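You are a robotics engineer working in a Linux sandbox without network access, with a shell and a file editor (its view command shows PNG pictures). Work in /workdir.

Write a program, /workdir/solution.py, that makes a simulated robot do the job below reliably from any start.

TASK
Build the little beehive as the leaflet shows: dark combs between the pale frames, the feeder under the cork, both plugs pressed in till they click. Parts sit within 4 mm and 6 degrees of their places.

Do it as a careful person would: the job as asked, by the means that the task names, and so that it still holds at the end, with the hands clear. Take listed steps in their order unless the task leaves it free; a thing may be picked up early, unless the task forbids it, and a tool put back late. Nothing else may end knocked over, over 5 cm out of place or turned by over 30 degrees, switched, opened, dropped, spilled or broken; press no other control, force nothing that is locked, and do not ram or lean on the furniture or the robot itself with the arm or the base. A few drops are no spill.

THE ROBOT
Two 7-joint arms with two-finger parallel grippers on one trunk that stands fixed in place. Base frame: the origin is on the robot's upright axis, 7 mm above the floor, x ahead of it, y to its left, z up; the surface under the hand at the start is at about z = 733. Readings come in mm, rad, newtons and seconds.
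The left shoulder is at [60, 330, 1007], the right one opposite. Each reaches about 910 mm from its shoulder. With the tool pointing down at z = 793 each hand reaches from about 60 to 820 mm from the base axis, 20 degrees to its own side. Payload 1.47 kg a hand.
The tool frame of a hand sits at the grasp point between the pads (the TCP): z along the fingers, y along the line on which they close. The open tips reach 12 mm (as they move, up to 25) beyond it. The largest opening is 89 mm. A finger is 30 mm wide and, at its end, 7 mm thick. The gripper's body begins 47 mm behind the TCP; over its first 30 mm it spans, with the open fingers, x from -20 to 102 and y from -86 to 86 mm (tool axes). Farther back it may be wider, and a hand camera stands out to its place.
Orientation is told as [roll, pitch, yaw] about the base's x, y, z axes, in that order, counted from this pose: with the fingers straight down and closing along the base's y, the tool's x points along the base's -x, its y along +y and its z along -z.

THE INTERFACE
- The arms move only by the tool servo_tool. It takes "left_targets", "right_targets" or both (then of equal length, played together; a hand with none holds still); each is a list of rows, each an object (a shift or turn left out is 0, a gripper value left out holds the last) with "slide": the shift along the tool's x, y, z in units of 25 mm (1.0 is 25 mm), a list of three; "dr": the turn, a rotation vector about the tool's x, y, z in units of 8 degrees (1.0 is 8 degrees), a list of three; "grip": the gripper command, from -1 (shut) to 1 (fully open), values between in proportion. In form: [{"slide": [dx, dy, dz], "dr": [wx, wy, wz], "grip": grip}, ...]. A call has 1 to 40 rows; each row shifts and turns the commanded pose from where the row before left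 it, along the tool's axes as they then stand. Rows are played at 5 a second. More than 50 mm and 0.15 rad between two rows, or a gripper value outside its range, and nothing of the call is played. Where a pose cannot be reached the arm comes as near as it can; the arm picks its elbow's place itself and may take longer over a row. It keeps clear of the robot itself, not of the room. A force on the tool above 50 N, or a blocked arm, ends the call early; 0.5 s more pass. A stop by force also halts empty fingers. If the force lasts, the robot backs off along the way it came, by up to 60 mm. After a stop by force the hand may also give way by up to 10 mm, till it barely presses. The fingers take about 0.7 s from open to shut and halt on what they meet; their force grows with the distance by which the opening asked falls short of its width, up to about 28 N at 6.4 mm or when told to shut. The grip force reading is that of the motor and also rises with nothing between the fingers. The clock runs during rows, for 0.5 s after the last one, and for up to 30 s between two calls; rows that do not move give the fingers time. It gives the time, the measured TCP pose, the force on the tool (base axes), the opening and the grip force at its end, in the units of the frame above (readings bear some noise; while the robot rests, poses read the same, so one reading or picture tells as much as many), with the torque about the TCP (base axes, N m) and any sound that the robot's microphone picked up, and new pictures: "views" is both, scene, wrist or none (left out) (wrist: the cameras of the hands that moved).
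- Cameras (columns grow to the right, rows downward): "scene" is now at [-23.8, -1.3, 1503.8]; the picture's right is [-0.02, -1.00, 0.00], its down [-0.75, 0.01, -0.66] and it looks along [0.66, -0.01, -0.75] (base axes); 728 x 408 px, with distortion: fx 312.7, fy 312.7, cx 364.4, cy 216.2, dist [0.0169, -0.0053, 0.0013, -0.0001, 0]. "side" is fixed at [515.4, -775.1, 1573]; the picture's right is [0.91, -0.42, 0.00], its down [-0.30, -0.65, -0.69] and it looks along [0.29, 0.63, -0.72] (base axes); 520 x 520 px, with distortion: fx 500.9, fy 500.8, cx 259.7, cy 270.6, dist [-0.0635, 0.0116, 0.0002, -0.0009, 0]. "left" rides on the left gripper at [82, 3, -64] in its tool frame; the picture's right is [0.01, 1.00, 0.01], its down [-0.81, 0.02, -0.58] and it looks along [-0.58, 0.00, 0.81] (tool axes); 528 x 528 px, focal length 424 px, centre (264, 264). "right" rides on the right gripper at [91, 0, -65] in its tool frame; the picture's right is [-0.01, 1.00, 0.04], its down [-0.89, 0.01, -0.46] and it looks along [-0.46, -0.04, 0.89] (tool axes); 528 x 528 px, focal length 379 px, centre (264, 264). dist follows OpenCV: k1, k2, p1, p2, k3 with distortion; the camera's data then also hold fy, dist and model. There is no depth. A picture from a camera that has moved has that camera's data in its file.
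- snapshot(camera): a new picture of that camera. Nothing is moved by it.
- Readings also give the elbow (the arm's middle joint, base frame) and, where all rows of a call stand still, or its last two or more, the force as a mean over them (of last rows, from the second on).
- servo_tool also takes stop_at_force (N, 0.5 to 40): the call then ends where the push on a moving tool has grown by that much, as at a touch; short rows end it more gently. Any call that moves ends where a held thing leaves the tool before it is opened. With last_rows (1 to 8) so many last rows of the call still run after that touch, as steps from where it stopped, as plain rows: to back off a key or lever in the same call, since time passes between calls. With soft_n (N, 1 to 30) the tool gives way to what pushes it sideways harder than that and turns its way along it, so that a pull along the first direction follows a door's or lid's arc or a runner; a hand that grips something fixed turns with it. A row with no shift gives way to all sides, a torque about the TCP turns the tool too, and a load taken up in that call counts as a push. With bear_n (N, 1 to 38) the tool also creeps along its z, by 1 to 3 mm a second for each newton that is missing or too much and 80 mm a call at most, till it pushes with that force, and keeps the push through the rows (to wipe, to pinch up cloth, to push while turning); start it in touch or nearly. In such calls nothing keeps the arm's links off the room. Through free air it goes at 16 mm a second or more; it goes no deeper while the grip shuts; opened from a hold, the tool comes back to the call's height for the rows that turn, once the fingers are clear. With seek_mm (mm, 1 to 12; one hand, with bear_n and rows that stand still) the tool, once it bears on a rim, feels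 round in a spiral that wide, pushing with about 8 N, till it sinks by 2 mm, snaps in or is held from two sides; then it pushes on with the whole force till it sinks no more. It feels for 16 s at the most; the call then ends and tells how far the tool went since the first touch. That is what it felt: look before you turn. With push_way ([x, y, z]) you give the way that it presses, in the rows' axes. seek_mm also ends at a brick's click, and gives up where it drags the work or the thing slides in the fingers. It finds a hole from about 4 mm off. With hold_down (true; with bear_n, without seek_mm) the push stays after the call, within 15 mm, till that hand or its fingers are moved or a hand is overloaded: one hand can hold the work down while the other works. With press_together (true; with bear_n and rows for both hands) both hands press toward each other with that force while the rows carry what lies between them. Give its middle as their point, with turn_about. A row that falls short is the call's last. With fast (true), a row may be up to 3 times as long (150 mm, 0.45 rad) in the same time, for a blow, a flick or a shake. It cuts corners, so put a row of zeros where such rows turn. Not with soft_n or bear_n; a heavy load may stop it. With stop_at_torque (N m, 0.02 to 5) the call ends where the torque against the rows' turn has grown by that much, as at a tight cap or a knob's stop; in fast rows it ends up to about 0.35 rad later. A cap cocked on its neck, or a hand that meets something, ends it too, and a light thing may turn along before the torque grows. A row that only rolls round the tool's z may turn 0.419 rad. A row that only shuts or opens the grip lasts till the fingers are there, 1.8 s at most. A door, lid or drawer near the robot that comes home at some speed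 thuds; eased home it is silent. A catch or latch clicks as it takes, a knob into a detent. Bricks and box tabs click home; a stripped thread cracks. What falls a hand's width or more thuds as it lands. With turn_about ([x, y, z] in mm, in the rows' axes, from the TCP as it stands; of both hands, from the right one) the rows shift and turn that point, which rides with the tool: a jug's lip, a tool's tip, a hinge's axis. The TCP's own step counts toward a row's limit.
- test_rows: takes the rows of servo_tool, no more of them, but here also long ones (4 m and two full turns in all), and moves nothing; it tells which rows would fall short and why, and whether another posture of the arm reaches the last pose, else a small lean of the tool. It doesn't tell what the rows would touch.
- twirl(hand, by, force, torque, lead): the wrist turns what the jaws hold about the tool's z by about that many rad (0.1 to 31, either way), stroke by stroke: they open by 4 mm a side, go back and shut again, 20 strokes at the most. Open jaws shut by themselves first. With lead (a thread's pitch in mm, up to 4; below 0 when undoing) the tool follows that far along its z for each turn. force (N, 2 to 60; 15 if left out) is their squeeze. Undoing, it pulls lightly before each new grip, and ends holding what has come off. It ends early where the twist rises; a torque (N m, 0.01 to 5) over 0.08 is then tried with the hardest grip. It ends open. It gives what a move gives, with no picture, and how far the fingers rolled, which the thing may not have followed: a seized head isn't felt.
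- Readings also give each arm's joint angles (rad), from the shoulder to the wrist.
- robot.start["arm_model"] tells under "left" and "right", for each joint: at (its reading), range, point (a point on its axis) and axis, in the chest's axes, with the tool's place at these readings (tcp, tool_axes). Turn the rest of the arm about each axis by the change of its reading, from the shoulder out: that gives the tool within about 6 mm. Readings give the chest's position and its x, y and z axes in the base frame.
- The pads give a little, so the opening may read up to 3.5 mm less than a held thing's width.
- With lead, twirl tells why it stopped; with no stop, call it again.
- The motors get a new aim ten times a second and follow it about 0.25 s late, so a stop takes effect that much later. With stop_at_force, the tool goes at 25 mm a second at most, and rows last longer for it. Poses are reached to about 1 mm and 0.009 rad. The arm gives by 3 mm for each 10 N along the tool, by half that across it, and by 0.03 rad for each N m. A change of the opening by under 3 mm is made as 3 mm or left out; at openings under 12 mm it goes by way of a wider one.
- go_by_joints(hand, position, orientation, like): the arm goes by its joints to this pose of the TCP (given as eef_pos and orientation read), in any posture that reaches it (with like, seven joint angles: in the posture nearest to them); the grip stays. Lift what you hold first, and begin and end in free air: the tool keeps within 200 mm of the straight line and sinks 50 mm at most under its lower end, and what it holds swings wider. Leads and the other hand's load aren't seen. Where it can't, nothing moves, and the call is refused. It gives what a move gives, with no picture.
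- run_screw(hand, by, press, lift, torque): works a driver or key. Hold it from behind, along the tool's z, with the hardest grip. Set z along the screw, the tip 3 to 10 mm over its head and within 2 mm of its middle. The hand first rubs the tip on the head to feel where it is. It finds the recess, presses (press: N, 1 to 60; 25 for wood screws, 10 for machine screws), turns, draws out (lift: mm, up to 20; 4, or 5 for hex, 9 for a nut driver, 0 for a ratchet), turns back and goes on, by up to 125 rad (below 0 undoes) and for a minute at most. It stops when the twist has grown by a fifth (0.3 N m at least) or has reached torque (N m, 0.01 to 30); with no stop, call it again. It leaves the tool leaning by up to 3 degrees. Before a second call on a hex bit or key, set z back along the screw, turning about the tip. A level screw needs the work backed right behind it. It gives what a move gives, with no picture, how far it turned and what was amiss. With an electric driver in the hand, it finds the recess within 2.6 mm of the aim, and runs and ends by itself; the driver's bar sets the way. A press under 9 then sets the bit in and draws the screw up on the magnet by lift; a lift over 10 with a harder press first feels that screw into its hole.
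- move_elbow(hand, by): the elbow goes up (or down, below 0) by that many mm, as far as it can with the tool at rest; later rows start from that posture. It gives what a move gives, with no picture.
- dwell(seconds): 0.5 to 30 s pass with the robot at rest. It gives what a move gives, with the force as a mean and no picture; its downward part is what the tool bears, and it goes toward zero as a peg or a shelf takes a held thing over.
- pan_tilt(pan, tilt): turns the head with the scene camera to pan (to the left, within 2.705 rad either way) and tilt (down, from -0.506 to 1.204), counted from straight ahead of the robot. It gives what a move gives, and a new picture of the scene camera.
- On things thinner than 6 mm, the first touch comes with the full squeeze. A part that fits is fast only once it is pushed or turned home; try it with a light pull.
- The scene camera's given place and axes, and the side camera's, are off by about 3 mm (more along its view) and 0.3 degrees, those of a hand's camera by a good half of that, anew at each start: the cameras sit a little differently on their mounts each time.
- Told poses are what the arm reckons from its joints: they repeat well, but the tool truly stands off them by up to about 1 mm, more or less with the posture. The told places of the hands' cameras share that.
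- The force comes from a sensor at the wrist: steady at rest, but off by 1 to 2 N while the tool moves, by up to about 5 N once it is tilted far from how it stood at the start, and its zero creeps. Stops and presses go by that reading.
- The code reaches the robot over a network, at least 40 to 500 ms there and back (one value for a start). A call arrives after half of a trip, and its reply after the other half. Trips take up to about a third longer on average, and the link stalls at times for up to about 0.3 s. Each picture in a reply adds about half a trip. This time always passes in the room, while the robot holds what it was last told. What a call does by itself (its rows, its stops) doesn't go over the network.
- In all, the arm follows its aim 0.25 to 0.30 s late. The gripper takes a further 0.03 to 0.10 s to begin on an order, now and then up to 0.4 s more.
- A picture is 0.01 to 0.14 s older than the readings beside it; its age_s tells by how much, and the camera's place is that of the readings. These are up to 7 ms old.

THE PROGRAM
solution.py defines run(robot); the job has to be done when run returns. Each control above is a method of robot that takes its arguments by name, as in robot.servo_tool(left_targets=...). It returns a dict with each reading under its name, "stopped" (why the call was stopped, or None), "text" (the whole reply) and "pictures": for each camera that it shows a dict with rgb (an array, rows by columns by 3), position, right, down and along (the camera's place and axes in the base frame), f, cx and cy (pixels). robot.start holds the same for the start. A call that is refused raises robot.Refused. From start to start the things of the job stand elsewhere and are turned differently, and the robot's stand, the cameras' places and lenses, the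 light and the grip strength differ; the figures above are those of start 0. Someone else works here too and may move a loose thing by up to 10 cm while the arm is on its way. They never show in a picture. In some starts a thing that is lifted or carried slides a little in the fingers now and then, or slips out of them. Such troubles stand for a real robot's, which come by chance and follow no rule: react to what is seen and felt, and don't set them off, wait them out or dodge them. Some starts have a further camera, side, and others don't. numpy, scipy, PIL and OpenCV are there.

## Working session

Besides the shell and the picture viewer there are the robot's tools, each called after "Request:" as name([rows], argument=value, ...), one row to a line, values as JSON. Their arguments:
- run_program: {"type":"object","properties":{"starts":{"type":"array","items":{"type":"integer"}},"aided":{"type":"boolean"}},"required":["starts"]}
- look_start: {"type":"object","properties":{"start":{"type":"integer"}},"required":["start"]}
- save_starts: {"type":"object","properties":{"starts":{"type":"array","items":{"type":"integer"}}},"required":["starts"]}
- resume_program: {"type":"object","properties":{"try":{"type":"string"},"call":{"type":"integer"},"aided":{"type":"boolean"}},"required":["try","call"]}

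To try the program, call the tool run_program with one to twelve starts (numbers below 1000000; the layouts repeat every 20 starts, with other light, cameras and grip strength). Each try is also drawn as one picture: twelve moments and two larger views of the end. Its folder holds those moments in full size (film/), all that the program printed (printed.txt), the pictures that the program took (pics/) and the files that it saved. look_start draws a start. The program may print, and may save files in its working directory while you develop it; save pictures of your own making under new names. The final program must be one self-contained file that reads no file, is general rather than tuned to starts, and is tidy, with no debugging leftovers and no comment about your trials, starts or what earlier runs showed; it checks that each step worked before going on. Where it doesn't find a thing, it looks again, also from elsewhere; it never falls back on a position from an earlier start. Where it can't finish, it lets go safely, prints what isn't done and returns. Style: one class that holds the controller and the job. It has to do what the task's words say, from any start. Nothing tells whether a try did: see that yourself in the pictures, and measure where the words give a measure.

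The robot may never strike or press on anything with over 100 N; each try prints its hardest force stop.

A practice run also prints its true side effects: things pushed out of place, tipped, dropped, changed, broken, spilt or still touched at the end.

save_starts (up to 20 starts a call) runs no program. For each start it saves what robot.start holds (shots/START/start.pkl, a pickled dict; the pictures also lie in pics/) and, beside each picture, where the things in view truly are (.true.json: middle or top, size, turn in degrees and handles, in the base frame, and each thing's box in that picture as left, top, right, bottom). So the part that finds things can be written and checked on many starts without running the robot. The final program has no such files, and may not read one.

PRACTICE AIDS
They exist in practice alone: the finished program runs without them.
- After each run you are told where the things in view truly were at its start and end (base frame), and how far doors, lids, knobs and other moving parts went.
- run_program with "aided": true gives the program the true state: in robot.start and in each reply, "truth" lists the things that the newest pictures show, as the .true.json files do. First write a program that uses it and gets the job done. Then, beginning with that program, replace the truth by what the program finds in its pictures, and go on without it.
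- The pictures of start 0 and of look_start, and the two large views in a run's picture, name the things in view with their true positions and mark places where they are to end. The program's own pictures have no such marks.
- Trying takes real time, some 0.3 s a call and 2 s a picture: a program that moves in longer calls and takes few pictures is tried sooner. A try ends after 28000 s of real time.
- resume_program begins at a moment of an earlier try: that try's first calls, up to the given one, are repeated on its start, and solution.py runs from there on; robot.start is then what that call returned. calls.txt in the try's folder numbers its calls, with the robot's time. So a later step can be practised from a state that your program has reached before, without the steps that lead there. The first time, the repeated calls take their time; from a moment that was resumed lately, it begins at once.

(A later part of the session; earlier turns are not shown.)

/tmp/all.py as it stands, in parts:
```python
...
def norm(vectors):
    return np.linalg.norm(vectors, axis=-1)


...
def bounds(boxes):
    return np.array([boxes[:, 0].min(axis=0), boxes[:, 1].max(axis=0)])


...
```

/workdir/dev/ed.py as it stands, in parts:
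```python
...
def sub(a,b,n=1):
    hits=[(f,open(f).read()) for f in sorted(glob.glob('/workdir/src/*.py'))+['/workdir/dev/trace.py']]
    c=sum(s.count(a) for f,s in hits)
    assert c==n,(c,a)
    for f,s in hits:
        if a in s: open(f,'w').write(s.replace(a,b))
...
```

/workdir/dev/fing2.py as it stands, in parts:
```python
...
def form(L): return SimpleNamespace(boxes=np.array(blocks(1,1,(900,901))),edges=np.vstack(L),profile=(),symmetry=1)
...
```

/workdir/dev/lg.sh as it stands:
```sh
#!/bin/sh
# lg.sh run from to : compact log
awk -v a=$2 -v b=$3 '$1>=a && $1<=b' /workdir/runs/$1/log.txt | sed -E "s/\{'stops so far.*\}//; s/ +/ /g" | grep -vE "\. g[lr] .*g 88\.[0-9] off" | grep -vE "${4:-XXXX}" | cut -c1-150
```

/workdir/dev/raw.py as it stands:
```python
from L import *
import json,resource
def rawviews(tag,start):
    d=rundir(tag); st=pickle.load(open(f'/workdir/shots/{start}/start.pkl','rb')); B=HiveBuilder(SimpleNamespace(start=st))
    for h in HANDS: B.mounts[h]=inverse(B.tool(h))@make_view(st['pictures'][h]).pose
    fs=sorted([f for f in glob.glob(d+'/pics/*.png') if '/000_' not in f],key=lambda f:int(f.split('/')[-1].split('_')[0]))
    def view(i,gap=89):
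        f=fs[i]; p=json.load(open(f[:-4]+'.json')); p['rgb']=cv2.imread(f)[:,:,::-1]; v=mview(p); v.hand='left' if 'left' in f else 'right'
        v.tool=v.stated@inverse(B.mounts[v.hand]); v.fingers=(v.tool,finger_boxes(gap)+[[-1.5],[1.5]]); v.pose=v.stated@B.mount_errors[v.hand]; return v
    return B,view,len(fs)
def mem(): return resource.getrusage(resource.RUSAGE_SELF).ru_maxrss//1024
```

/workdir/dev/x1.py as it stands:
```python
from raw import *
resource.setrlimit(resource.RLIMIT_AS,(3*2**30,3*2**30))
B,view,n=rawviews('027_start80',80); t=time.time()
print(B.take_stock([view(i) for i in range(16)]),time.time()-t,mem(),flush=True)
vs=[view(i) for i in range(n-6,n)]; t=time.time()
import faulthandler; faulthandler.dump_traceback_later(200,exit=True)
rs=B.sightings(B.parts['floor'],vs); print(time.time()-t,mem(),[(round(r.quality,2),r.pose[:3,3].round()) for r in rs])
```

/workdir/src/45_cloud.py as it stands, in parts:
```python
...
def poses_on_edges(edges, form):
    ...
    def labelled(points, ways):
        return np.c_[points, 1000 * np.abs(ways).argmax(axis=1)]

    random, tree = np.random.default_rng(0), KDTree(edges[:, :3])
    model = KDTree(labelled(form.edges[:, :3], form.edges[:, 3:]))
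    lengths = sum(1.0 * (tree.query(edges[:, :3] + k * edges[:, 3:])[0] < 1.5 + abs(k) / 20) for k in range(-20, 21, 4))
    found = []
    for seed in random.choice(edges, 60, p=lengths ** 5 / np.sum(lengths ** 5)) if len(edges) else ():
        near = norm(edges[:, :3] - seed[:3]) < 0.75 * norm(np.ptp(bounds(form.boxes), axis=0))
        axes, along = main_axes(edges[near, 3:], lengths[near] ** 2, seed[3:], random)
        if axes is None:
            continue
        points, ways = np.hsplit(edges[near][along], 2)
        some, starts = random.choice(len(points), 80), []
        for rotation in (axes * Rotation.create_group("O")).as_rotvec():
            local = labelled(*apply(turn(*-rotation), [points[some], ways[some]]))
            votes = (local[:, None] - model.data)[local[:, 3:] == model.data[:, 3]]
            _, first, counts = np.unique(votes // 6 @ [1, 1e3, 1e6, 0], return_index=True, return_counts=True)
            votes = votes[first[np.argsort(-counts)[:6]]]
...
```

```bash
cd /workdir && cat src/10_geometry.py src/35_grips.py src/60_moving.py
```

```text
"""Builds the little beehive: floor, body, entrance slide, frames, feeder, crown board, plugs, roof.

Parts are found by fitting edge models to the pictures of the hand cameras. Lengths are in mm, angles
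in rad, and poses are 4 x 4 matrices in the base frame unless a name says otherwise.
"""
import contextlib
import functools
import itertools
from types import SimpleNamespace

import cv2
import numpy as np
from scipy import fft, ndimage
from scipy.spatial import KDTree
from scipy.spatial.transform import Rotation

HANDS = ("left", "right")
DEG = np.pi / 180


# ---------------------------------------------------------------- poses

def shift(x=0.0, y=0.0, z=0.0):
    pose = np.eye(4)
    pose[:3, 3] = x, y, z
    return pose


def turn(x=0.0, y=0.0, z=0.0):
    """The turn by a rotation vector."""
    pose = np.eye(4)
    pose[:3, :3] = cv2.Rodrigues(np.array([x, y, z], float))[0]
    return pose


def twist(six):
    return shift(*six[:3]) @ turn(*six[3:6])


def flat(x, y, z, yaw=0.0):
    return shift(x, y, z) @ turn(z=yaw)


def inverse(pose):
    return np.linalg.inv(pose)


def apply(pose, points):
    return np.asarray(points, float) @ pose[:3, :3].T + pose[:3, 3]


def rotvec(pose):
    return Rotation.from_matrix(pose[:3, :3]).as_rotvec()


def yaw_of(pose):
    return np.arctan2(pose[1, 0] - pose[0, 1], pose[0, 0] + pose[1, 1])


def tilt_of(pose):
    return np.arccos(np.clip(pose[2, 2], -1, 1))


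def wrap(angle):
    return (angle + np.pi) % (2 * np.pi) - np.pi


def norm(vectors):
    return np.linalg.norm(vectors, axis=-1)


def unit(vectors):
    return vectors / (norm(vectors)[..., None] + 1e-9)


def apart(first, second):
    """Distance and angle between two poses."""
    return norm(first[:3, 3] - second[:3, 3]), norm(rotvec(inverse(first) @ second))


def between(first, second, share):
    pose = first @ turn(*share * rotvec(inverse(first) @ second))
    pose[:3, 3] += share * (second[:3, 3] - first[:3, 3])
    return pose


def steps_between(first, second, step):
    length, angle = apart(first, second)
    count = int(np.ceil(max(length / step, angle / min(0.11, 0.015 * step), 0.1)))
    return [between(first, second, (k + 1) / count) for k in range(count)]


TOOL_DOWN = np.diag([-1.0, 1.0, -1.0, 1.0])
X, Y, Z = np.eye(3)


def pointing(heading, lean=0.0):
    """Tool axes with the camera on the side of `heading` and the fingers leaning out that way."""
    return turn(z=heading + np.pi) @ turn(y=lean) @ TOOL_DOWN



# ---------------------------------------------------------------- the leaflet's steps, and how to hold each part

def slot(number):
    """A frame's place in the body, a little toward the middle so that a finger fits beside an outer one."""
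    return shift((number - 2.5) * SLOT_PITCH * 0.99, 0, REBATE_TOP + LUG - FRAME_TOP)


# In the leaflet's order: each part with the part that takes it, and its place there.
STEPS = {
    "body": ("floor", shift(0, SEAT_Y, FLOOR_TOP)),
    "slide": ("body", shift(0, GROOVE_Y, 0)),
    "pale 1": ("body", slot(0)),
    "dark 1": ("body", slot(1)),
    "dark 2": ("body", slot(2)),
    "dark 3": ("body", slot(3)),
    "pale 2": ("body", slot(4)),
    "feeder": ("body", slot(5)),
    "crown": ("body", shift(0, 0, LEDGE_TOP + 0.7)),
    "plug": ("crown", shift(0, 0, CROWN_TOP - PLUG_DEPTH)),
    "cork": ("crown", shift(CORK_X, 0, CROWN_TOP - CORK_DEPTH)),
    "roof": ("body", shift(0, 0, RIM_TOP - ROOF_SKIRT)),
}
FRAMES, PLUGS, SIDED = ("pale", "dark", "feeder"), ("plug", "cork"), ("floor", "body", "crown", "holder")

# How far a part comes straight up to be free, and how far over its seat it meets the tight fit.
RISE = dict(floor=45, body=55, slide=60, crown=40, plug=50, cork=50, roof=50, **dict.fromkeys(FRAMES, 125))
ENTRY = dict(body=CLEAT_TOP - FLOOR_TOP, slide=GUIDE_TOP, crown=RIM_TOP - LEDGE_TOP, plug=PLUG_DEPTH, cork=CORK_DEPTH,
             roof=ROOF_SKIRT, **dict.fromkeys(FRAMES, RIM_TOP - REBATE_TOP))


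def search_pattern(kind):
    """The shifts at which a part is tried on its seat, as far apart as its play there allows."""
    steps = dict(body=(1.5, 2.5), slide=(1.3, 0.9), roof=(2.5, 2.5), **dict.fromkeys(FRAMES, (3.0, 1.2)))
    grid = np.multiply(list(itertools.product(range(-3, 4), repeat=2)), steps.get(kind, (1.0, 1.0)))
    return [np.eye(4)] + [shift(*point) for point in sorted(grid, key=norm)[:21]]


def pinch(point, heading, lean, depth, width, play, cost=0.0):
    """A grip on what ends at `point` on top, the fingers reaching `depth` below it and opening by `play`."""
    tool = pointing(heading * DEG, lean * DEG)
    corner = 4 + 9 * np.cos(lean * DEG) + 11.5 * abs(np.sin(lean * DEG))
    tool = shift(*point) @ shift(z=corner - depth) @ tool @ shift(z=13 - tip_of(width))
    return SimpleNamespace(tool=tool, width=width, opening=width + play, final=True,
                           cost=cost + (lean / 45) ** 2 + (lean < 0))


def grips_for(kind, s):
    """The ways to hold an upright part of a kit of scale s."""
    leans = (0, 15, 25, 35, 45, 55, -12)
    if kind == "floor":
        return [pinch((side * CLEAT_X * s, SEAT_Y * s, CLEAT_TOP * s), heading, lean, 8.2 * s, 10 * s, 24)
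                for side in (-1, 1) for heading in (-90, 90) for lean in leans]
    if kind == "body":
        walls = [((x, side * WALL_Y * s), heading, abs(x) / 12)
                 for side in (-1, 1) for heading in (0, 180) for x in (0, -25, 25)]
        walls += [((side * WALL_X * s, 0), heading, 2.5) for side in (-1, 1) for heading in (-90, 90)]
        return [pinch((*place, RIM_TOP * s), heading, lean, min(38, 52 - lean / 2), 12.2 * s, 22, cost)
                for place, heading, cost in walls for lean in leans]
    if kind == "slide":
        return [pinch((0, side * (16.7 - 2.2 * s), SLIDE_TOP * s), 90 * side, -8, 21 * s, 59.5 * s, 12, side / 2)
                for side in (-1, 1)]
    if kind in FRAMES:
        return [pinch((0, 0, FRAME_TOP * s), heading, lean, depth, 19 * s, play, cost + lean / 8)
                for depth, play, cost in ((8.5 if kind == "feeder" else 13, 11, 0), (8, 5, 3))
                for heading in (-90, 90) for lean in (0, 6, 12, 20, 30)]
    if kind == "crown":
        return [pinch((side * BATTEN_X * s, y, BATTEN_TOP * s), heading, lean, 12 * s, 11.5 * s, 22, abs(y) / 15)
                for side in (-1, 1) for y in (0, -30, 30) for heading in (-90, 90) for lean in leans]
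    if kind == "roof":
        return [pinch((x, 0, HANDLE_TOP * s), heading, lean, 20 * s, 17.6 * s, 22, abs(x) / 8)
                for x in (0, -20, 20) for heading in (0, 180) for lean in leans]
    (radius, neck), (_, top) = SHAPES[kind].profile[[4, -1]] * s
    return [pinch((0, 0, top), heading, lean, top - neck - 1.8, 2 * radius, 13, lean / 6)
            for heading in range(0, 360, 15) for lean in (0, 20, 35, 50)]


def bites(point, inward, closing, width, depth, angles, offsets=(0,)):
    """Grips whose tips come along `inward`, turned about `closing` by some angles, to `depth` past a point."""
    grips = []
    for angle, offset, side in itertools.product(angles, offsets, (-1, 1)):
        tool = shift(*point)
        tool[:3, :3] = np.transpose([np.cross(side * closing, inward), side * closing, inward])
        grips.append(SimpleNamespace(tool=tool @ turn(y=angle * DEG) @ shift(offset, 0, depth - tip_of(width)),
                                     width=width, opening=width + 14, final=False, cost=1.0))
    return grips


def grips_for_fallen(kind, s):
    """More ways to hold a part. Those that are not final serve only to stand it up again."""
    fan, grips = range(-60, 61, 20), []
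    if kind in FRAMES:
        for y, z, inward in ((-59, 45, Y), (59, 45, -Y), (0, 0, Z), (0, FRAME_TOP, -Z)):
            grips += bites((0, y * s, z * s), inward, X, (25.8 if kind == "feeder" else 17.5) * s, 22, fan)
        for end, inward in itertools.product((-1, 1), (X, -X)):
            grips += bites((0, end * (59.1 * s + 18), (FRAME_TOP - LUG / 2) * s), inward, Z, LUG * s, 6, [0])
    elif kind == "slide":
        for inward in (X, -X, Z, -Z):
            grips += bites((Z - inward) * SLIDE_TOP / 2 * s, inward, Y, 6 * s, 14, fan)
        for face, heading, lean in itertools.product((-90, 90), (-90, 90), (-25, 0, 25, 40, 55)):
            grips.append(pinch((0, 0, 3 * s), heading, lean, 5.5 * s, 59.5 * s, 14))
            grips[-1].tool = shift(z=(SLIDE_TOP - 9) * s) @ turn(x=face * DEG) @ grips[-1].tool
    elif kind in PLUGS:
        (stem, _), (head, bottom), (_, top) = SHAPES[kind].profile[3:6] * s
        for yaw, (z, radius) in itertools.product(range(0, 360, 30), ((bottom / 2 - 1, stem), ((bottom + top) / 2, head))):
            grips += bites(z * Z, *turn(z=yaw * DEG)[:2, :3], 2 * radius, 4.5, (-58, -32, 0, 32, 58), (-8, -3, 3, 8))
    return grips


def way_out(grip, tool):
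    """The direction in which open fingers come off a part."""
    return unit(Z - tool[2, 1] * tool[:3, 1]) if grip.final else -tool[:3, 2]


def like_turns(part):
    """The turns about its upright axis that leave a part looking the same."""
    return np.linspace(0, 2 * np.pi, part.form.symmetry or 12, endpoint=False)


def rests_of(part):
    """The ways in which a part stays put on a level top, from the upright one on."""
    turns = dict(slide=(90 * Y, -90 * Y), plug=(69 * Y, 90 * Y, 180 * Y), cork=(90 * Y, 180 * Y),
                 **dict.fromkeys(FRAMES, (81.7 * X, -81.7 * X)))
    points = np.vstack([*map(corners_of, part.form.boxes[:, None]), *((r, 0, z) for r, z in part.form.profile)])
    rests = [np.eye(4)] + [turn(*angles * DEG) for angles in turns.get(part.kind, ())]
    return [shift(z=-apply(rest, points)[:, 2].min()) @ rest for rest in rests]

    # ------------------------------------------------------------ keeping clear

    def gripper(self, hand, gap):
        return gripper_boxes(gap, self.mounts[hand][:3, 3])

    def room(self, poses, boxes, skip=()):
        """For each pose of a solid, how far it stays from the things on the table, up to 50 mm."""
        room = np.full(len(poses), 50.0)
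        for other in self.others(*skip):
            near = separation(poses, bounds(boxes)[None], other.pose, bounds(other.form.boxes)[None]) < room
            if near.any():
                room[near] = np.minimum(room[near], separation(poses[near], boxes, other.pose, other.form.boxes))
        return room

    def clearance(self, hand, joints, gap, skip=(), load=None):
        """For rows of joint angles, how far the arm, its gripper and its load stay from everything."""
        tools, balls = forward(self.arms[hand], joints)
        skip = (*skip, load.part) if load else skip
        fixed = np.array([[(170, -2000, 0), (2000, 2000, self.table)], [(-200, -230, 0), (125, 230, 1700)]])
        solids = [(other.pose, bounds(other.form.boxes)[None]) for other in self.others(*skip)]
        solids.append((np.eye(4), np.array([fixed[0], [(-200, -110, 0), (100, 110, 1700)]])))
        rooms = [np.min(distance(balls, *solid) - ARM_BALLS, axis=1) for solid in solids]
        moving = [(tools, self.gripper(hand, gap))]
        for poses, boxes in moving + ([(tools @ load.pose, load.part.form.boxes)] if load else []):
            rooms += [self.room(poses, boxes, skip), separation(poses, boxes, np.eye(4), fixed)]
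        return np.min(rooms, axis=0)

    def routes(self, hand, goal):
        """Yields ways through joint space to a posture that keep clear, the shortest first."""
        arm, start = self.arms[hand], self.joints(hand)

        def raised(joints):
            tool = forward(arm, joints)[0][0]
            inward = (arm.shoulder - tool[:3, 3])[:2]
            found = [[], [joints - [0, 0.2, 0, 0, 0, 0.2, 0]]]
            for back, up in ((0, 70), (20, 140), (60, 110), (120, 170), (60, 240)):
                options, costs = postures(arm, shift(*inward * back / norm(inward), up) @ tool)
                if len(options):
                    found.append([options[np.argmin(norm(options - joints) + 0.2 * costs)]])
            return found

        def keeps_clear(stops):
            path = np.vstack([np.linspace(a, b, 3 + int(np.abs(b - a).max() / 0.035)) for a, b in zip(stops, stops[1:])])
            places = forward(arm, path)[0][:, :3, 3]
            room = self.clearance(hand, path, self.gap(hand), load=self.held)
            needed = [min(room[end] - 2, 0.6 * room[end]) + 0.1 * norm(places - places[end]) for end in (0, -1)]
            return np.all(room >= np.minimum(np.min(needed, axis=0), 28))

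        ways = []
        for first, last in itertools.product(raised(start), raised(goal)):
            middle = (([start] + first)[-1] + (last + [goal])[0]) / 2
            folded = np.r_[middle[0], 0.1, 0, 1.55, 0, 1.45, middle[6]]
            ways += [np.array([start, *first, *via, *last, goal]) for via in ([], [(middle + folded) / 2], [folded])]
        ways.sort(key=lambda stops: np.sum(norm(np.diff(stops, axis=0) * [1.5, 2, 1, 1, 0.7, 0.7, 0.3]) + 0.15))
        return (stops[1:] for stops in ways if keeps_clear(stops))

    def low_path(self, goal):
        """Tool poses that carry the held part to a posture steadily and no higher than needed; or None."""
        held = self.held
        arm, joints = self.arms[held.hand], self.joints(held.hand)
        start, (middle, end) = self.aims[held.hand], forward(arm, [(joints + goal) / 2, goal])[0]
        halfway = between(start, end, 0.5)
        if apart(halfway, middle)[1] > np.pi / 2:
            halfway[:2, :3] *= -1
        moving = ((np.eye(4), self.gripper(held.hand, held.width)), (held.pose, bounds(held.part.form.boxes)[None]))
        levels, found = min(start[2, 3], end[2, 3]) + np.arange(0, 330, 15), []
        for bow in (0, 1, 2):
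            via = shift(*bow * (middle - halfway)[:2, 3]) @ halfway
            path = np.array([start, *steps_between(start, via, 26), *steps_between(via, end, 26)])
            ladder = np.repeat([path], len(levels), axis=0)
            ladder[..., 2, 3] = levels[:, None]
            tight = False
            for pose, boxes in moving:
                tight |= self.room(ladder.reshape(-1, 4, 4) @ pose, boxes, [held.part]).reshape(len(levels), -1) < 22
                tight |= lowest(ladder @ pose, boxes) < self.table + 22
            heights = np.max(np.where(tight, levels[:, None] + 15, levels[0]), axis=0)
            heights[[0, -1]] = path[[0, -1], 2, 3]
            order = np.arange(len(path))
            path[:, 2, 3] = np.max(heights - 18 * np.abs(order - order[:, None]), axis=1)
            path = [*steps_between(start, path[0], 20), *path[1:], *steps_between(path[-1], end, 20)]
            angles = follow(arm, joints, path)
            if (np.all(np.abs(angles - arm.limits.mean(axis=1)) < np.ptp(arm.limits, axis=1) / 2 - 0.08)
                    and np.abs(np.diff(angles, axis=0)).max() < 0.3
                    and np.abs(forward(arm, angles)[0] - path).max() < 2
                    and self.clearance(held.hand, angles, held.width, load=held).min() > 3):
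                found.append((np.sum(heights - levels[0] + 100), path))
        return min(found, key=lambda item: item[0], default=(0, None))[1]

    def stance(self, hand, tool, gap, away, skip=(), margin=3.0):
        """The posture from which a hand comes straight to a pose from `away` off it, with its cost; or None."""
        if tool[2, 2] > 0.2 or lowest(tool, self.gripper(hand, gap)) < self.table + margin:
            return None
        low, costs = postures(self.arms[hand], tool)
        high, high_costs = postures(self.arms[hand], shift(*away) @ tool) if len(low) else ((), ())
        if not len(high):
            return None
        totals = (costs[:, None] + high_costs) / 2 + np.sum((low[:, None] - high)[..., ::2] ** 2, axis=2)
        i, j = np.unravel_index(totals.argmin(), totals.shape)
        room = self.clearance(hand, [low[i], high[j]], gap, skip).min()
        if room < margin:
            return None
        palm = self.room(tool[None], self.gripper(hand, gap)[len(finger_boxes(gap)):], skip)[0]
        return SimpleNamespace(joints=high[j], cost=totals[i, j] + 3 / (1 + room - margin) + 8 / (4 + palm - margin))

    # ------------------------------------------------------------ moving

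    def note(self, reply, hand, aim):
        """Takes in the reply to a move, after which the hand is told to be at `aim`."""
        self.reading = reply
        self.aims[hand] = self.tool(hand) if reply["stopped"] or aim is None else aim
        self.clicked |= any(sound in str(reply.get("heard")) for sound in ("snap", "click"))
        if self.held and self.gap(hand) < 0.55 * self.held.width:
            held, self.held = self.held, None
            held.part.pose, held.part.lost = self.tool(hand) @ held.pose, True
            raise RuntimeError(f"the {held.part.name} slipped out of the fingers")
        return reply["stopped"]

    def servo(self, hand, rows, aim, **options):
        return self.note(self.robot.servo_tool(**{hand + "_targets": rows}, **options), hand, aim)

    def sweep(self, hand, poses, **options):
        """Moves the tool through poses, one a row. Gives why it stopped early, if it did."""
        changes = inverse([self.aims[hand], *poses[:-1]]) @ poses
        rows = [dict(slide=(change[:3, 3] / 25).tolist(), dr=(rotvec(change) / (8 * DEG)).tolist())
                for change in changes]
        for first in range(0, len(rows), 40):
            stopped = self.servo(hand, rows[first:first + 40], poses[:first + 40][-1], **options)
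            if stopped:
                return stopped
        return None

    def glide(self, hand, target, step=20.0, **options):
        """Moves the tool on a straight line, by `step` mm a row."""
        return self.sweep(hand, steps_between(self.aims[hand], target, step), **options)

    def reach(self, hand, target, step=20.0, **options):
        """Glides through free air and makes up for what the arm sags or falls short."""
        before = self.force(hand)
        for _ in range(2):
            stopped = self.glide(hand, target, step, **options)
            length, angle = apart(self.tool(hand), target)
            if stopped and length > 2.5:
                self.balked.append(target)
                raise RuntimeError("the hand met something on its way")
            if stopped or length < 1.4 and angle < 0.009 or norm(self.force(hand) - before) > 2.5:
                return
            self.aims[hand] = self.tool(hand)
        if length > 4 or angle > 0.03:
            raise RuntimeError("the arm fell short of its aim")

    def bear(self, hand, force, poses=None, **options):
        """Presses straight down, while going through some poses or else giving way to all sides."""
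        if poses is None:
            poses, options = [self.aims[hand]] * 12, dict(options, soft_n=2)
        self.sweep(hand, poses, bear_n=force, push_way=(-self.aims[hand][2, :3]).tolist(), **options)
        self.aims[hand] = self.tool(hand)

    def set_gap(self, hand, gap):
        grip = float(np.clip(gap / 44.5 - 1, -1, 1))
        self.servo(hand, [dict(grip=grip)] * 2, self.aims[hand])

    def travel(self, hand, goal, gap=None):
        """Takes an arm to a posture, after parking the other one."""
        if self.busy not in (None, hand):
            self.park(self.busy)
        self.busy = hand
        if gap is not None:
            self.set_gap(hand, gap)
        for attempt in range(6):
            stops = next(itertools.islice(self.routes(hand, goal), attempt ** 2, None), ())
            try:
                for joints in stops:
                    tool = forward(self.arms[hand], joints)[0][0]
                    angles = Rotation.from_matrix((tool @ TOOL_DOWN)[:3, :3]).as_euler("xyz")
                    if self.note(self.robot.go_by_joints(hand=hand, position=tool[:3, 3].tolist(),
                                                         orientation=angles.tolist(), like=joints.tolist()), hand, tool):
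                        raise RuntimeError("the arm was stopped on its way")
            except self.robot.Refused:
                continue
            if len(stops):
                return
        raise LookupError("the arm found no free way")

    def park(self, hand):
        side = 1 if hand == "left" else -1
        self.travel(hand, postures(self.arms[hand], shift(215, side * 520, 1130) @ pointing(side * 10 * DEG))[0][0])
        self.busy = None
```

```bash
cd /workdir && cat src/65_planning.py src/70_handling.py src/80_job.py
```

```text
    # ------------------------------------------------------------ choosing grips and places

    def seat(self, part):
        base, place = STEPS[part.name]
        return self.parts[base].pose @ self.sized(place)

    def grips(self, part):
        grips = grips_for(part.kind, self.scale)
        if tilt_of(part.pose) > 0.4:
            grips += grips_for_fallen(part.kind, self.scale)
        return [(hand, grip) for grip in grips for hand in HANDS if self.fits(part, hand, grip)]

    def fits(self, part, hand, grip, margin=0.0):
        return separation(grip.tool, self.gripper(hand, grip.opening), np.eye(4), part.form.boxes)[0] > margin

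    def touches(self, part):
        """The ways to set the shut fingers on the middle of a part, as it lies now."""
        corners = apply(part.pose, corners_of(part.form.boxes))
        point = (*corners.mean(axis=0)[:2], corners[:, 2].max())
        touches = [pinch(point, heading, lean, 0, 0, 0, lean / 10)
                   for heading in range(0, 360, 30) for lean in (0, 20, 35, 50, 62)]
        for touch in touches:
            touch.tool = inverse(part.pose) @ touch.tool
        return list(itertools.product(HANDS, touches))

    def picks(self, part, pose, grips):
        """The ways to take a part from a pose, the best first."""
        picks = []
        for hand, grip in grips:
            tool = pose @ grip.tool
            away = way_out(grip, tool) * (RISE[part.kind] if grip.final else 50)
            if stance := self.stance(hand, tool, grip.opening, away, [part], 0.0):
                balks = sum(np.all(np.less(apart(tool, other), (3.5, 0.3))) for other in self.balked)
                picks.append(SimpleNamespace(hand=hand, grip=grip, joints=stance.joints,
                                             cost=stance.cost + grip.cost + 3 * balks + self.whim()))
        return sorted(picks, key=lambda pick: pick.cost)

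    def hang_height(self, part, tool, width):
        """How far over its seat a frame is let go, since only the fingers' thin ends fit beside it."""
        return (part.kind in FRAMES) * (FRAME_TOP * self.scale - apply(tool, [0, 0, tip_of(width) - 8.5])[2])

    def put(self, part, hand, grip, goal, joints=None):
        """The best way to set a part on a goal, in any of the turns in which it looks the same; or None."""
        stances, away = [], goal[:3, :3] @ [0, -30 * (part.kind == "slide"), 0] + [0, 0, RISE[part.kind]]
        goal = shift(z=grip.final * self.hang_height(part, grip.tool, grip.width)) @ goal
        for yaw in like_turns(part):
            stance = self.stance(hand, goal @ turn(z=yaw) @ grip.tool, grip.width, away, [part], -2.5)
            if stance:
                stance.cost += 0 if joints is None else 0.25 * norm(stance.joints - joints)
                stances.append(SimpleNamespace(yaw=yaw, **vars(stance)))
        return min(stances, key=lambda stance: stance.cost, default=None)

    def free_places(self, part, poses, margin):
        """Those of some poses in which a part lies on the table, clear of all else."""
        box = bounds(part.form.boxes)
        corners = np.insert(corners_of(part.form.boxes), 3, 1, axis=1)
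        poses = poses[self.inland(corners @ poses.transpose(0, 2, 1)).min(axis=1) > 25]
        return poses[self.room(poses, box[None], [part]) > margin]

    def spots(self, part, rest):
        """Free places on the table for a part resting in a certain way, near to it and to its seat."""
        spots = np.array([flat(x, y, self.table, yaw * DEG) @ rest for x in range(340, 720, 30)
                          for y in range(-540, 541, 45) for yaw in range(0, 360, 30)])
        spots = self.free_places(part, spots, 35)
        detours = sum(norm(spots[:, :2, 3] - pose[:2, 3]) for pose in (part.pose, self.seat(part)))
        return spots[np.argsort(detours + self.random.uniform(0, 400, len(spots)))[:120]]

    def clears_table(self, part, rest, hand, grip):
        """Whether a part resting in a certain way can be held with a grip."""
        tools = rest @ np.array([turn(z=yaw) for yaw in like_turns(part)]) @ grip.tool
        return lowest(tools, self.gripper(hand, grip.width)).max() > -2

    def plan(self, part):
        """How to take a part, and where to set it down for a new grip if it can't go straight to its seat."""
        grips, seat = self.grips(part), self.seat(part)
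        picks = self.picks(part, part.pose, grips)
        direct = [(pick.cost + pick.grip.cost + put.cost, (pick, None))
                  for pick in [pick for pick in picks if pick.grip.final][:30]
                  if (put := self.put(part, pick.hand, pick.grip, seat, pick.joints))]
        cost, choice = min(direct, key=lambda item: item[0], default=(np.inf, (None, None)))
        if not picks or cost < picks[0].cost + 5:
            return choice
        finals = sorted(((put.cost + 2 * grip.cost, hand, grip) for hand, grip in grips
                         if grip.final and grip.cost < 2 and (put := self.put(part, hand, grip, seat))),
                        key=lambda item: item[0])[:6]
        upright, *lying = rests_of(part)
        for rest in [upright] + lying:
            if rest is not upright:
                finals = [(0, *way) for way in grips if cost == np.inf
                          and self.clears_table(part, rest, *way) and self.clears_table(part, upright, *way)]
            able = [pick for pick in picks if finals and self.clears_table(part, rest, pick.hand, pick.grip)]
            for pick, spot in itertools.product(able[:8], self.spots(part, rest)):
                put = pick.cost + 5 < cost and self.put(part, pick.hand, pick.grip, spot, pick.joints)
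                if put and pick.cost + put.cost + 5 < cost:
                    onward = [again.cost + last for last, *way in finals for again in self.picks(part, spot, [way])]
                    total = pick.cost + put.cost + min(onward, default=np.inf) + 4
                    if total < cost:
                        cost, choice = total, (pick, spot)
        return choice

    def way_to_site(self):
        """Poses through which the floor can slide to where both hands work at ease; none if it lies there."""
        floor = self.parts["floor"]
        box = bounds(floor.form.boxes)[None]

        def unease(poses):
            middles = (poses @ self.sized(STEPS["body"][1]))[:, :2, 3]
            stretch = np.max([norm(middles - arm.shoulder[:2]) for arm in self.arms.values()], axis=0)
            crowding = 50 - self.room(poses, box + [[0, 0, 0], [0, 0, 150]], [floor])
            brink = np.maximum(430 - middles[:, 0], 0) + 0.5 * np.maximum(210 - self.inland(middles), 0)
            return (np.maximum(stretch - 530, 0) + brink + crowding ** 2 / 15
                    + 0.1 * norm(poses[:, :2, 3] - floor.pose[:2, 3]))

        here = unease(floor.pose[None])[0]
        sites = np.array([flat(x, y, self.table, yaw_of(floor.pose))
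                          for x in range(360, 660, 15) for y in range(-150, 151, 15)])
        sites = self.free_places(floor, sites, 10)
        least = min(10, self.room(floor.pose[None], box, [floor])[0] - 0.5)
        for cost, site in sorted(zip(unease(sites), sites), key=lambda item: item[0]):
            if cost > here - 45:
                break
            middle = between(floor.pose, site, 0.5)
            for far, angle in [(0, 0), *itertools.product((30, 60), np.arange(8) * np.pi / 4)]:
                stops = [floor.pose, shift(far * np.cos(angle), far * np.sin(angle)) @ middle, site]
                path = [between(a, b, share) for a, b in zip(stops, stops[1:]) for share in np.linspace(0, 1, 12)]
                if self.room(np.array(path), box, [floor]).min() > least:
                    return stops[1:]
        return []


    # ------------------------------------------------------------ taking and setting down

    def take(self, part, pick):
        """Closes the fingers on a part, checking on the way that it still lies where it did."""
        hand, grip, tool = pick.hand, pick.grip, part.pose @ pick.grip.tool
        self.travel(hand, pick.joints, grip.opening)
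        spread = (1, 1, 0, 0, 0, 0.4 * bool(part.form.symmetry))
        for height, step, options in ((40, 20, {}), (0, 4, dict(stop_at_force=6))):
            self.reach(hand, shift(*height * way_out(grip, tool)) @ tool, step, **options)
            result = self.match(part, [self.picture(hand)], part.pose, spread)
            if result.pieces > 30 and (result.quality < 0.3 or apart(result.pose, part.pose)[0] > 3.5):
                raise RuntimeError(f"the {part.name} is no longer where it was")
        self.set_gap(hand, 0)
        if not -4.5 < self.gap(hand) - grip.width < 3:
            raise RuntimeError(f"the fingers missed the {part.name}")
        tool = self.tool(hand)
        along = (inverse(tool) @ result.pose @ grip.tool)[:3, 3] * [1, 0, 1]
        guess = tool @ shift(*along) @ inverse(grip.tool)
        result = self.match(part, [self.picture(hand)], guess, (0.6, 0.6, 0, 0.3, 0.3, 0.3), shift(*tool[:3, 3]))
        self.held = SimpleNamespace(part=part, hand=hand, grip=grip, width=self.gap(hand),
                                    pose=inverse(tool) @ (result.pose if is_sure(result, 0.1) else guess))

    def watch(self):
        """Measures how the held part sits in the fingers, in which it may have slid down or swung round."""
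        held = self.held
        view = self.picture(held.hand)
        closing = view.tool[:2, 1]
        pads = flat(*apply(view.tool, [0, 0, tip_of(held.width) - 8]), np.arctan2(-closing[0], closing[1]))
        results = [self.match(held.part, [view], view.tool @ held.pose, spread, pads) for spread in
                   ((0.2, 0.2, 0, 0.7, 0.7, 0.3), (0.2, 0.2, 6, 1.5, 5, 0.3), (5, 1, 5, 2, 9, 1))]
        result = results[np.argmax([result.quality for result in results] - np.array([0, 0.05, 0.16]))]
        if is_sure(result, 0.05):
            held.pose = inverse(view.tool) @ result.pose
        held.part.pose = view.tool @ held.pose
        return view

    def over(self, goal, height):
        """The tool pose that holds the part at a height over a goal."""
        return shift(z=height) @ goal @ inverse(self.held.pose)

    def lift(self, height):
        hand = self.held.hand
        start = self.aims[hand]
        self.sweep(hand, [shift(z=z) @ start for z in (3, 7, *np.linspace(13, height, int(height / 14) + 1))])
        self.watch()

    def carry(self, goal):
        """Brings the held part over a goal."""
        held = self.held
        grip = SimpleNamespace(tool=inverse(held.pose), width=held.width, final=held.grip.final)
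        put = self.put(held.part, held.hand, grip, goal, self.joints(held.hand))
        if put is None:
            raise RuntimeError(f"the {held.part.name} sits badly in the fingers")
        held.pose = held.pose @ turn(z=-put.yaw)
        path = self.low_path(put.joints)
        if path is None:
            self.travel(held.hand, put.joints)
        elif self.sweep(held.hand, path):
            raise RuntimeError("the arm was stopped on its way")
        self.watch()

    def touch_down(self, goal, short=-3.0):
        """Lowers the held part on a goal till it bears, or to `short` over it. Gives the height that is left."""
        hand = self.held.hand
        self.glide(hand, self.over(goal, short), 1.5, stop_at_force=5)
        return self.tool(hand)[2, 3] - self.over(goal, 0)[2, 3]

    def release(self):
        """Opens the fingers as far as there is room, and draws them up."""
        held, self.held = self.held, None
        tool = self.tool(held.hand)
        held.part.pose = tool @ held.pose
        gaps = np.arange(held.width + 3.5, held.grip.opening + 0.1)
        free = [gap for gap in gaps if self.room(tool[None], finger_boxes(gap), [held.part])[0] > 1]
        self.set_gap(held.hand, max(free, default=held.width + 3.5 + 6 * (held.part.kind not in FRAMES)))
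        self.glide(held.hand, shift(*21 * way_out(held.grip, tool)) @ self.aims[held.hand], 3)
        self.glide(held.hand, shift(z=5) @ self.aims[held.hand] @ shift(z=-35))

    def set_down(self, spot):
        self.carry(spot)
        self.reach(self.held.hand, self.over(spot, 8), 5, stop_at_force=6)
        self.touch_down(spot)
        self.release()

    def aim_at_seat(self):
        """Brings the held part down to just over its seat, checking that the hive still stands there."""
        part, hand = self.held.part, self.held.hand
        base, entry = self.parts[STEPS[part.name][0]], ENTRY[part.kind] * self.scale
        off_wall = part.kind == "slide"
        self.reach(hand, self.over(self.seat(part) @ shift(y=-30 * off_wall), RISE[part.kind]), 10)
        self.reach(hand, self.over(self.seat(part) @ shift(y=-5 * off_wall), entry + 10), 5, stop_at_force=6)
        result = self.match(base, [self.watch()], base.pose, (0.7, 0.7, 0, 0, 0, 0.2))
        if result.pieces > 60 and result.quality < 0.25:
            raise RuntimeError(f"the {base.name} is no longer where it was")
        if result.pieces > 60 and is_sure(result, 0.3):
            self.shift_part(base, result.pose)

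    def insert(self):
        """Lowers the held part into its seat, feeling round for it if it lands on a rim."""
        held, part, hand = self.held, self.held.part, self.held.hand
        entry = ENTRY[part.kind] * self.scale
        for offset in search_pattern(part.kind):
            goal = self.seat(part) @ offset
            short, enough = dict(plug=(1.5, entry - 3), cork=(1.8, entry + 3)).get(part.kind, (-3, min(entry - 3.5, 5)))
            if part.kind in FRAMES:
                short, enough = self.hang_height(part, inverse(held.pose), held.width), 9.5
            if part.kind == "slide":
                enough = entry / 2
                goals = np.array([goal @ turn(x=lean * DEG) for lean in (1, 2, 3, 4, 5)])
                room = self.room(goals @ inverse(held.pose), finger_boxes(held.width), [part])
                goal = goals[np.argmax(np.minimum(room, 1))]
            self.reach(hand, self.over(goal, entry + 3), 3)
            if self.touch_down(goal, short) < enough:
                return
            self.glide(hand, self.over(goal, entry + 7), 4)
            self.watch()
        raise RuntimeError(f"the {part.name} did not go into its seat")

    # ------------------------------------------------------------ work with the finger tips

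    def touch_top(self, part, pick):
        """Brings the shut fingers down on a part."""
        self.travel(pick.hand, pick.joints, 0)
        tool = part.pose @ pick.grip.tool
        self.reach(pick.hand, shift(z=8) @ tool, 10)
        if not self.glide(pick.hand, shift(z=-12) @ tool, 2, stop_at_force=5):
            raise RuntimeError(f"the fingers missed the {part.name}")

    def press_home(self, part):
        """Presses ever harder on a plug that stands in its hole, till it has clicked."""
        picks = self.picks(part, part.pose, self.touches(part))
        if not picks:
            raise RuntimeError(f"no hand can press the {part.name}")
        self.touch_top(part, picks[0])
        for force in (20, 30, 38):
            self.bear(picks[0].hand, force, hold_down=True)
            if self.clicked:
                break
        self.glide(picks[0].hand, shift(z=65) @ self.aims[picks[0].hand])

    def swivel(self, part):
        """Turns a part that no hand can take as it lies, by closing the fingers on it askew, if there is a way."""
        box, ways = bounds(part.form.boxes)[None], []
        for (hand, grip), angle, push in itertools.product(self.grips(part), (-45, -30, 30, 45), (0, -16, 16)):
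            tool = part.pose @ grip.tool
            pads = shift(*apply(tool, [0, 0, tip_of(grip.width) - 8]))
            tool = pads @ turn(z=angle * DEG) @ inverse(pads) @ tool
            path = np.array([shift(*share * push * tool[:3, 1]) @ pads @ turn(z=share * angle * DEG)
                             for share in np.linspace(0.2, 1, 5)]) @ inverse(pads) @ part.pose
            askew = SimpleNamespace(tool=inverse(part.pose) @ tool, width=grip.width, opening=89, final=True,
                                    cost=grip.cost + abs(push) / 8 - abs(angle) / 20)
            if self.fits(part, hand, askew, 1.5) and self.room(path, box, [part]).min() > 6:
                ways += [(pick, push, path[-1]) for pick in self.picks(part, part.pose, [(hand, askew)])
                         if self.picks(part, path[-1], [(hand, grip)])]
        if not ways:
            return False
        pick, push, pose = min(ways, key=lambda way: way[0].cost)
        tool = part.pose @ pick.grip.tool
        self.travel(pick.hand, pick.joints, 89)
        self.reach(pick.hand, tool, 4, stop_at_force=6)
        self.servo(pick.hand, [dict(grip=gap / 44.5 - 1, slide=[0, push / 25 / 16, 0])
                               for gap in np.linspace(75, pick.grip.width, 16)], tool @ shift(y=push))
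        part.pose = pose
        self.set_gap(pick.hand, pick.grip.width + 25)
        self.glide(pick.hand, shift(z=50) @ self.aims[pick.hand])
        return True

    def draw_near(self, part):
        """Slides a part that no hand can take over the table to where there is more reach and room."""
        box = bounds(part.form.boxes)[None]
        least = min(8, self.room(part.pose[None], box, [part])[0] - 0.5)
        for pick in self.picks(part, part.pose, self.touches(part))[:8]:
            goals = np.array([shift(far * np.cos(angle), far * np.sin(angle)) @ part.pose
                              for far in range(40, 201, 20) for angle in np.arange(24) * np.pi / 12])
            goals = self.free_places(part, goals, 10)
            stretch = norm(goals[:, :2, 3] - self.arms[pick.hand].shoulder[:2])
            costs = (np.maximum(np.abs(stretch - 540), 110) + 0.2 * norm((goals - part.pose)[:, :2, 3])
                     - self.room(goals, box, [part]))
            for goal in goals[np.argsort(costs)]:
                path = np.array(steps_between(part.pose, goal, 7))
                if (self.room(path, box, [part]).min() > least and self.picks(part, goal, [(pick.hand, pick.grip)])
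                        and self.picks(part, path[len(path) // 2], [(pick.hand, pick.grip)])):
                    self.touch_top(part, pick)
                    self.bear(pick.hand, 18, [self.aims[pick.hand]] * 8
                              + list(path @ inverse(part.pose) @ self.aims[pick.hand]))
                    self.glide(pick.hand, shift(z=55) @ self.aims[pick.hand])
                    part.pose = goal
                    return
        raise RuntimeError(f"no hand can get at the {part.name}")
    # ------------------------------------------------------------ the job

    def bring_floor(self):
        """Slides the floor by a cleat to where both hands reach it."""
        floor = self.parts["floor"]
        self.locate(floor)
        stops = self.way_to_site()
        if not stops:
            return True
        ways = [(pick.cost + put.cost + norm(pick.joints - put.joints), pick)
                for pick in self.picks(floor, floor.pose, self.grips(floor))
                if (put := self.put(floor, pick.hand, pick.grip, stops[-1]))]
        if not ways:
            raise RuntimeError("no hand can slide the floor")
        self.take(floor, min(ways, key=lambda item: item[0])[1])
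        for stop in stops:
            self.glide(self.held.hand, self.over(stop, 0.5), 8)
        self.release()
        return False

    def is_seated(self, part):
        """Looks whether a part sits in its seat."""
        base = self.parts[STEPS[part.name][0]]
        views = self.look_at(base if part.kind == "roof" else part, 3)
        if not self.track(base, views, 0.2) and part.kind != "roof":
            self.locate(base)
        result = self.measure(part, views, self.seat(part), 1.5)
        if is_sure(result):
            part.pose = result.pose
        return is_sure(result) and self.is_at_seat(part)

    def is_at_seat(self, part):
        seat, rest = self.seat(part), self.at_rest(part, part.pose)
        return (rest is not None and apart(rest, seat)[0] < 3.4
                and abs(wrap(part.form.symmetry * (yaw_of(rest) - yaw_of(seat)))) < 0.1)

    def add(self, part):
        """One go at bringing a part to its seat. Tells whether it sits there now."""
        self.locate(part)
        if self.setbacks:
            self.locate(self.parts[STEPS[part.name][0]])
        if part.kind not in PLUGS and self.is_at_seat(part) and self.is_seated(part):
            return True
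        if part.kind not in PLUGS or not self.is_in_hole(part):
            pick, spot = self.plan(part)
            if pick is None:
                if part.kind in PLUGS or not self.swivel(part):
                    self.draw_near(part)
                return False
            self.take(part, pick)
            self.lift(RISE[part.kind])
            if spot is not None:
                self.set_down(spot)
                return False
            self.carry(self.seat(part))
            self.aim_at_seat()
            self.clicked = False
            self.insert()
            if part.kind in PLUGS:
                self.bear(pick.hand, 22, hold_down=True)
            self.release()
        if part.kind in PLUGS:
            self.press_home(part)
        if not self.is_seated(part):
            raise RuntimeError(f"the {part.name} does not sit in its seat")
        if part.kind in PLUGS and not self.clicked and self.setbacks < 2:
            raise RuntimeError(f"the {part.name} did not click")
        return True

    def is_in_hole(self, part):
        x, y, z = (part.pose - self.seat(part))[:3, 3]
        return np.hypot(x, y) < 4 and z < ENTRY[part.kind] * self.scale - 1

    def put_aside(self):
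        """Sets the held part on a free place, or else on what is under it."""
        held = self.held
        self.glide(held.hand, shift(z=25) @ self.tool(held.hand), 5)
        with contextlib.suppress(RuntimeError, LookupError):
            for spot in self.spots(held.part, np.eye(4)):
                if self.put(held.part, held.hand, held.grip, spot):
                    self.set_down(spot)
                    break
        if self.held:
            self.glide(held.hand, shift(z=-300) @ self.tool(held.hand), 4, stop_at_force=4)
            self.release()

    def back_off(self):
        """After a setback: lets go of what is held, and lifts the hand clear."""
        hand = self.busy
        if self.held:
            self.put_aside()
        elif hand and self.clearance(hand, self.joints(hand), self.gap(hand))[0] < 25:
            tool = self.tool(hand)
            self.set_gap(hand, min(self.gap(hand) + 4, 89))
            self.glide(hand, shift(*45 * unit(Z * (abs(tool[2, 1]) < 0.5) - 0.3 * tool[:3, 2])) @ tool, 8)

    def report(self, setback):
        print("Setback:", setback)
        self.setbacks += 1

    def persist(self, step, tries):
        self.setbacks = 0
        for _ in range(tries):
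            try:
                if self.setbacks:
                    self.back_off()
                if step():
                    return True
            except (RuntimeError, LookupError, self.robot.Refused) as setback:
                self.report(setback)
        return False

    def stand_clear(self):
        self.back_off()
        if self.busy:
            self.park(self.busy)
        return True

    def build(self):
        if self.persist(lambda: self.take_stock(self.survey()) is None, 2):
            self.persist(self.bring_floor, 4)
            for name in STEPS:
                if not self.persist(functools.partial(self.add, self.parts[name]), 10):
                    break
                self.built.append(name)
        self.persist(self.stand_clear, 4)
        missing = [name for name in STEPS if name not in self.built]
        print("Not in place: " + ", ".join(missing) if missing else "The hive is built.")


def run(robot):
    HiveBuilder(robot).build()
```

```bash
cd /workdir/dev && cat ed.py && python - <<'E'
from ed import *
sub("""        near = norm(edges[:, :3] - seed[:3]) < 0.75 * norm(np.ptp(bounds(form.boxes), axis=0))
""","""        near = norm(edges[:, :3] - seed[:3]) < 0.75 * norm(np.ptp(bounds(form.boxes), axis=0))
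        near = random.permutation(np.flatnonzero(near))[:4000]
""")
E
timeout 560 python x1.py 2>&1 | tail -20; cd ..; sh dev/lg.sh 027_start76 560 645 ' m[0-9]' | cut -c1-170
```

```text
import glob
def sub(a,b,n=1):
    hits=[(f,open(f).read()) for f in sorted(glob.glob('/workdir/src/*.py'))+['/workdir/dev/trace.py']]
    c=sum(s.count(a) for f,s in hits)
    assert c==n,(c,a)
    for f,s in hits:
        if a in s: open(f,'w').write(s.replace(a,b))
def func(name,new):
    """replace a def (method or function) in src by name"""
    import re
    done=0
    for f in sorted(glob.glob('/workdir/src/*.py')):
        L=open(f).read().split('\n')
        for i,l in enumerate(L):
            m=re.match(r'( {0,4})def '+name+r'\(',l)
            if m:
                ind=len(m.group(1)); j=i+1
                while j<len(L) and (not L[j].strip() or len(L[j])-len(L[j].lstrip())>ind): j+=1
                while not L[j-1].strip(): j-=1
                new_l=new.strip('\n').split('\n') if new.strip() else []
                L[i:j+(0 if new_l else 1)]=new_l; open(f,'w').write('\n'.join(L)); done+=1; break
    assert done==1,(name,done)
None 16.817708015441895 270
12.616032123565674 602 [(np.float64(0.63), array([621.,   1., 733.])), (np.float64(0.63), array([621.,   1., 733.])), (np.float64(0.63), array([621.,   1., 733.])), (np.float64(0.63), array([621.,   1., 733.])), (np.float64(0.56), array([621.,   1., 733.])), (np.float64(0.62), array([621.,   1., 752.])), (np.float64(0.62), array([621.,   1., 752.]))]
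579 . sl [0 0 0] at [783.7 96.2 964.4] F [-1.2 -0.7 0.4] g 88.7 off [-0.4 -0.3 0.1 0.3]
581 . sl [-41 0 28.7] stop6 at [915.1 213.7 802.6] F [-1.3 -0.6 0.1] g 88.7 off [-0.3 -0.4 -0.1 0.2]
582 . sl [0 0 0] at [914.9 213.8 802.1] F [-1.2 -0.6 0.2] g 51.9 the held thing left the tool off [-0.5 -0.3 -0.6 0.3]
583 . sl [0 0 0] at [914.6 214.3 804.8] F [-1.8 -0.7 1.1] g 40.9 the held thing left the tool off [-0.3 0.5 2.7 1.3]
584 . sl [41.4 -0.4 -28.1] at [915.1 213.9 854.7] F [-1.4 -0.8 0] g 42.0 off [0.5 -0.4 -0.1 0.2]
585 . sl [0 0 0] at [915.1 214 854.3] F [-1.4 -0.8 -0.1] g 88.7 off [0.5 -0.3 -0.5 0.2]
610 . sl [0 0 0] at [802.8 112.8 957.3] F [-1.1 -0.7 0.6] g 88.7 off [0.6 -0.1 0.8 0.3]
612 . sl [-41 0 28.7] stop6 at [929.3 228.3 802.3] F [-1.2 -0.6 -0.2] g 88.7 off [-0.3 0.4 -0.4 0.1]
613 . sl [0 0 0] at [929.9 229.9 804.9] F [-2.2 -0.8 0.7] g 46.7 the held thing left the tool off [0.3 2 2.2 0.7]
614 . sl [0 0 0] at [929.9 230.2 803.9] F [-1.4 0.1 0.1] g 42.3 the held thing left the tool off [0 0.3 -1 0.4]
615 . sl [40.9 -0.2 -28.8] at [929.3 230.3 853.5] F [-1.2 -0.6 0.6] g 42.3 off [-0.6 0.1 -0.4 0.3]
616 . sl [0 0 0] at [929.4 230.3 853.4] F [-1.3 -0.6 -0.2] g 88.4 off [-0.5 0.1 -0.5 0.2]
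640 SETBACK no hand can get at the roof
```

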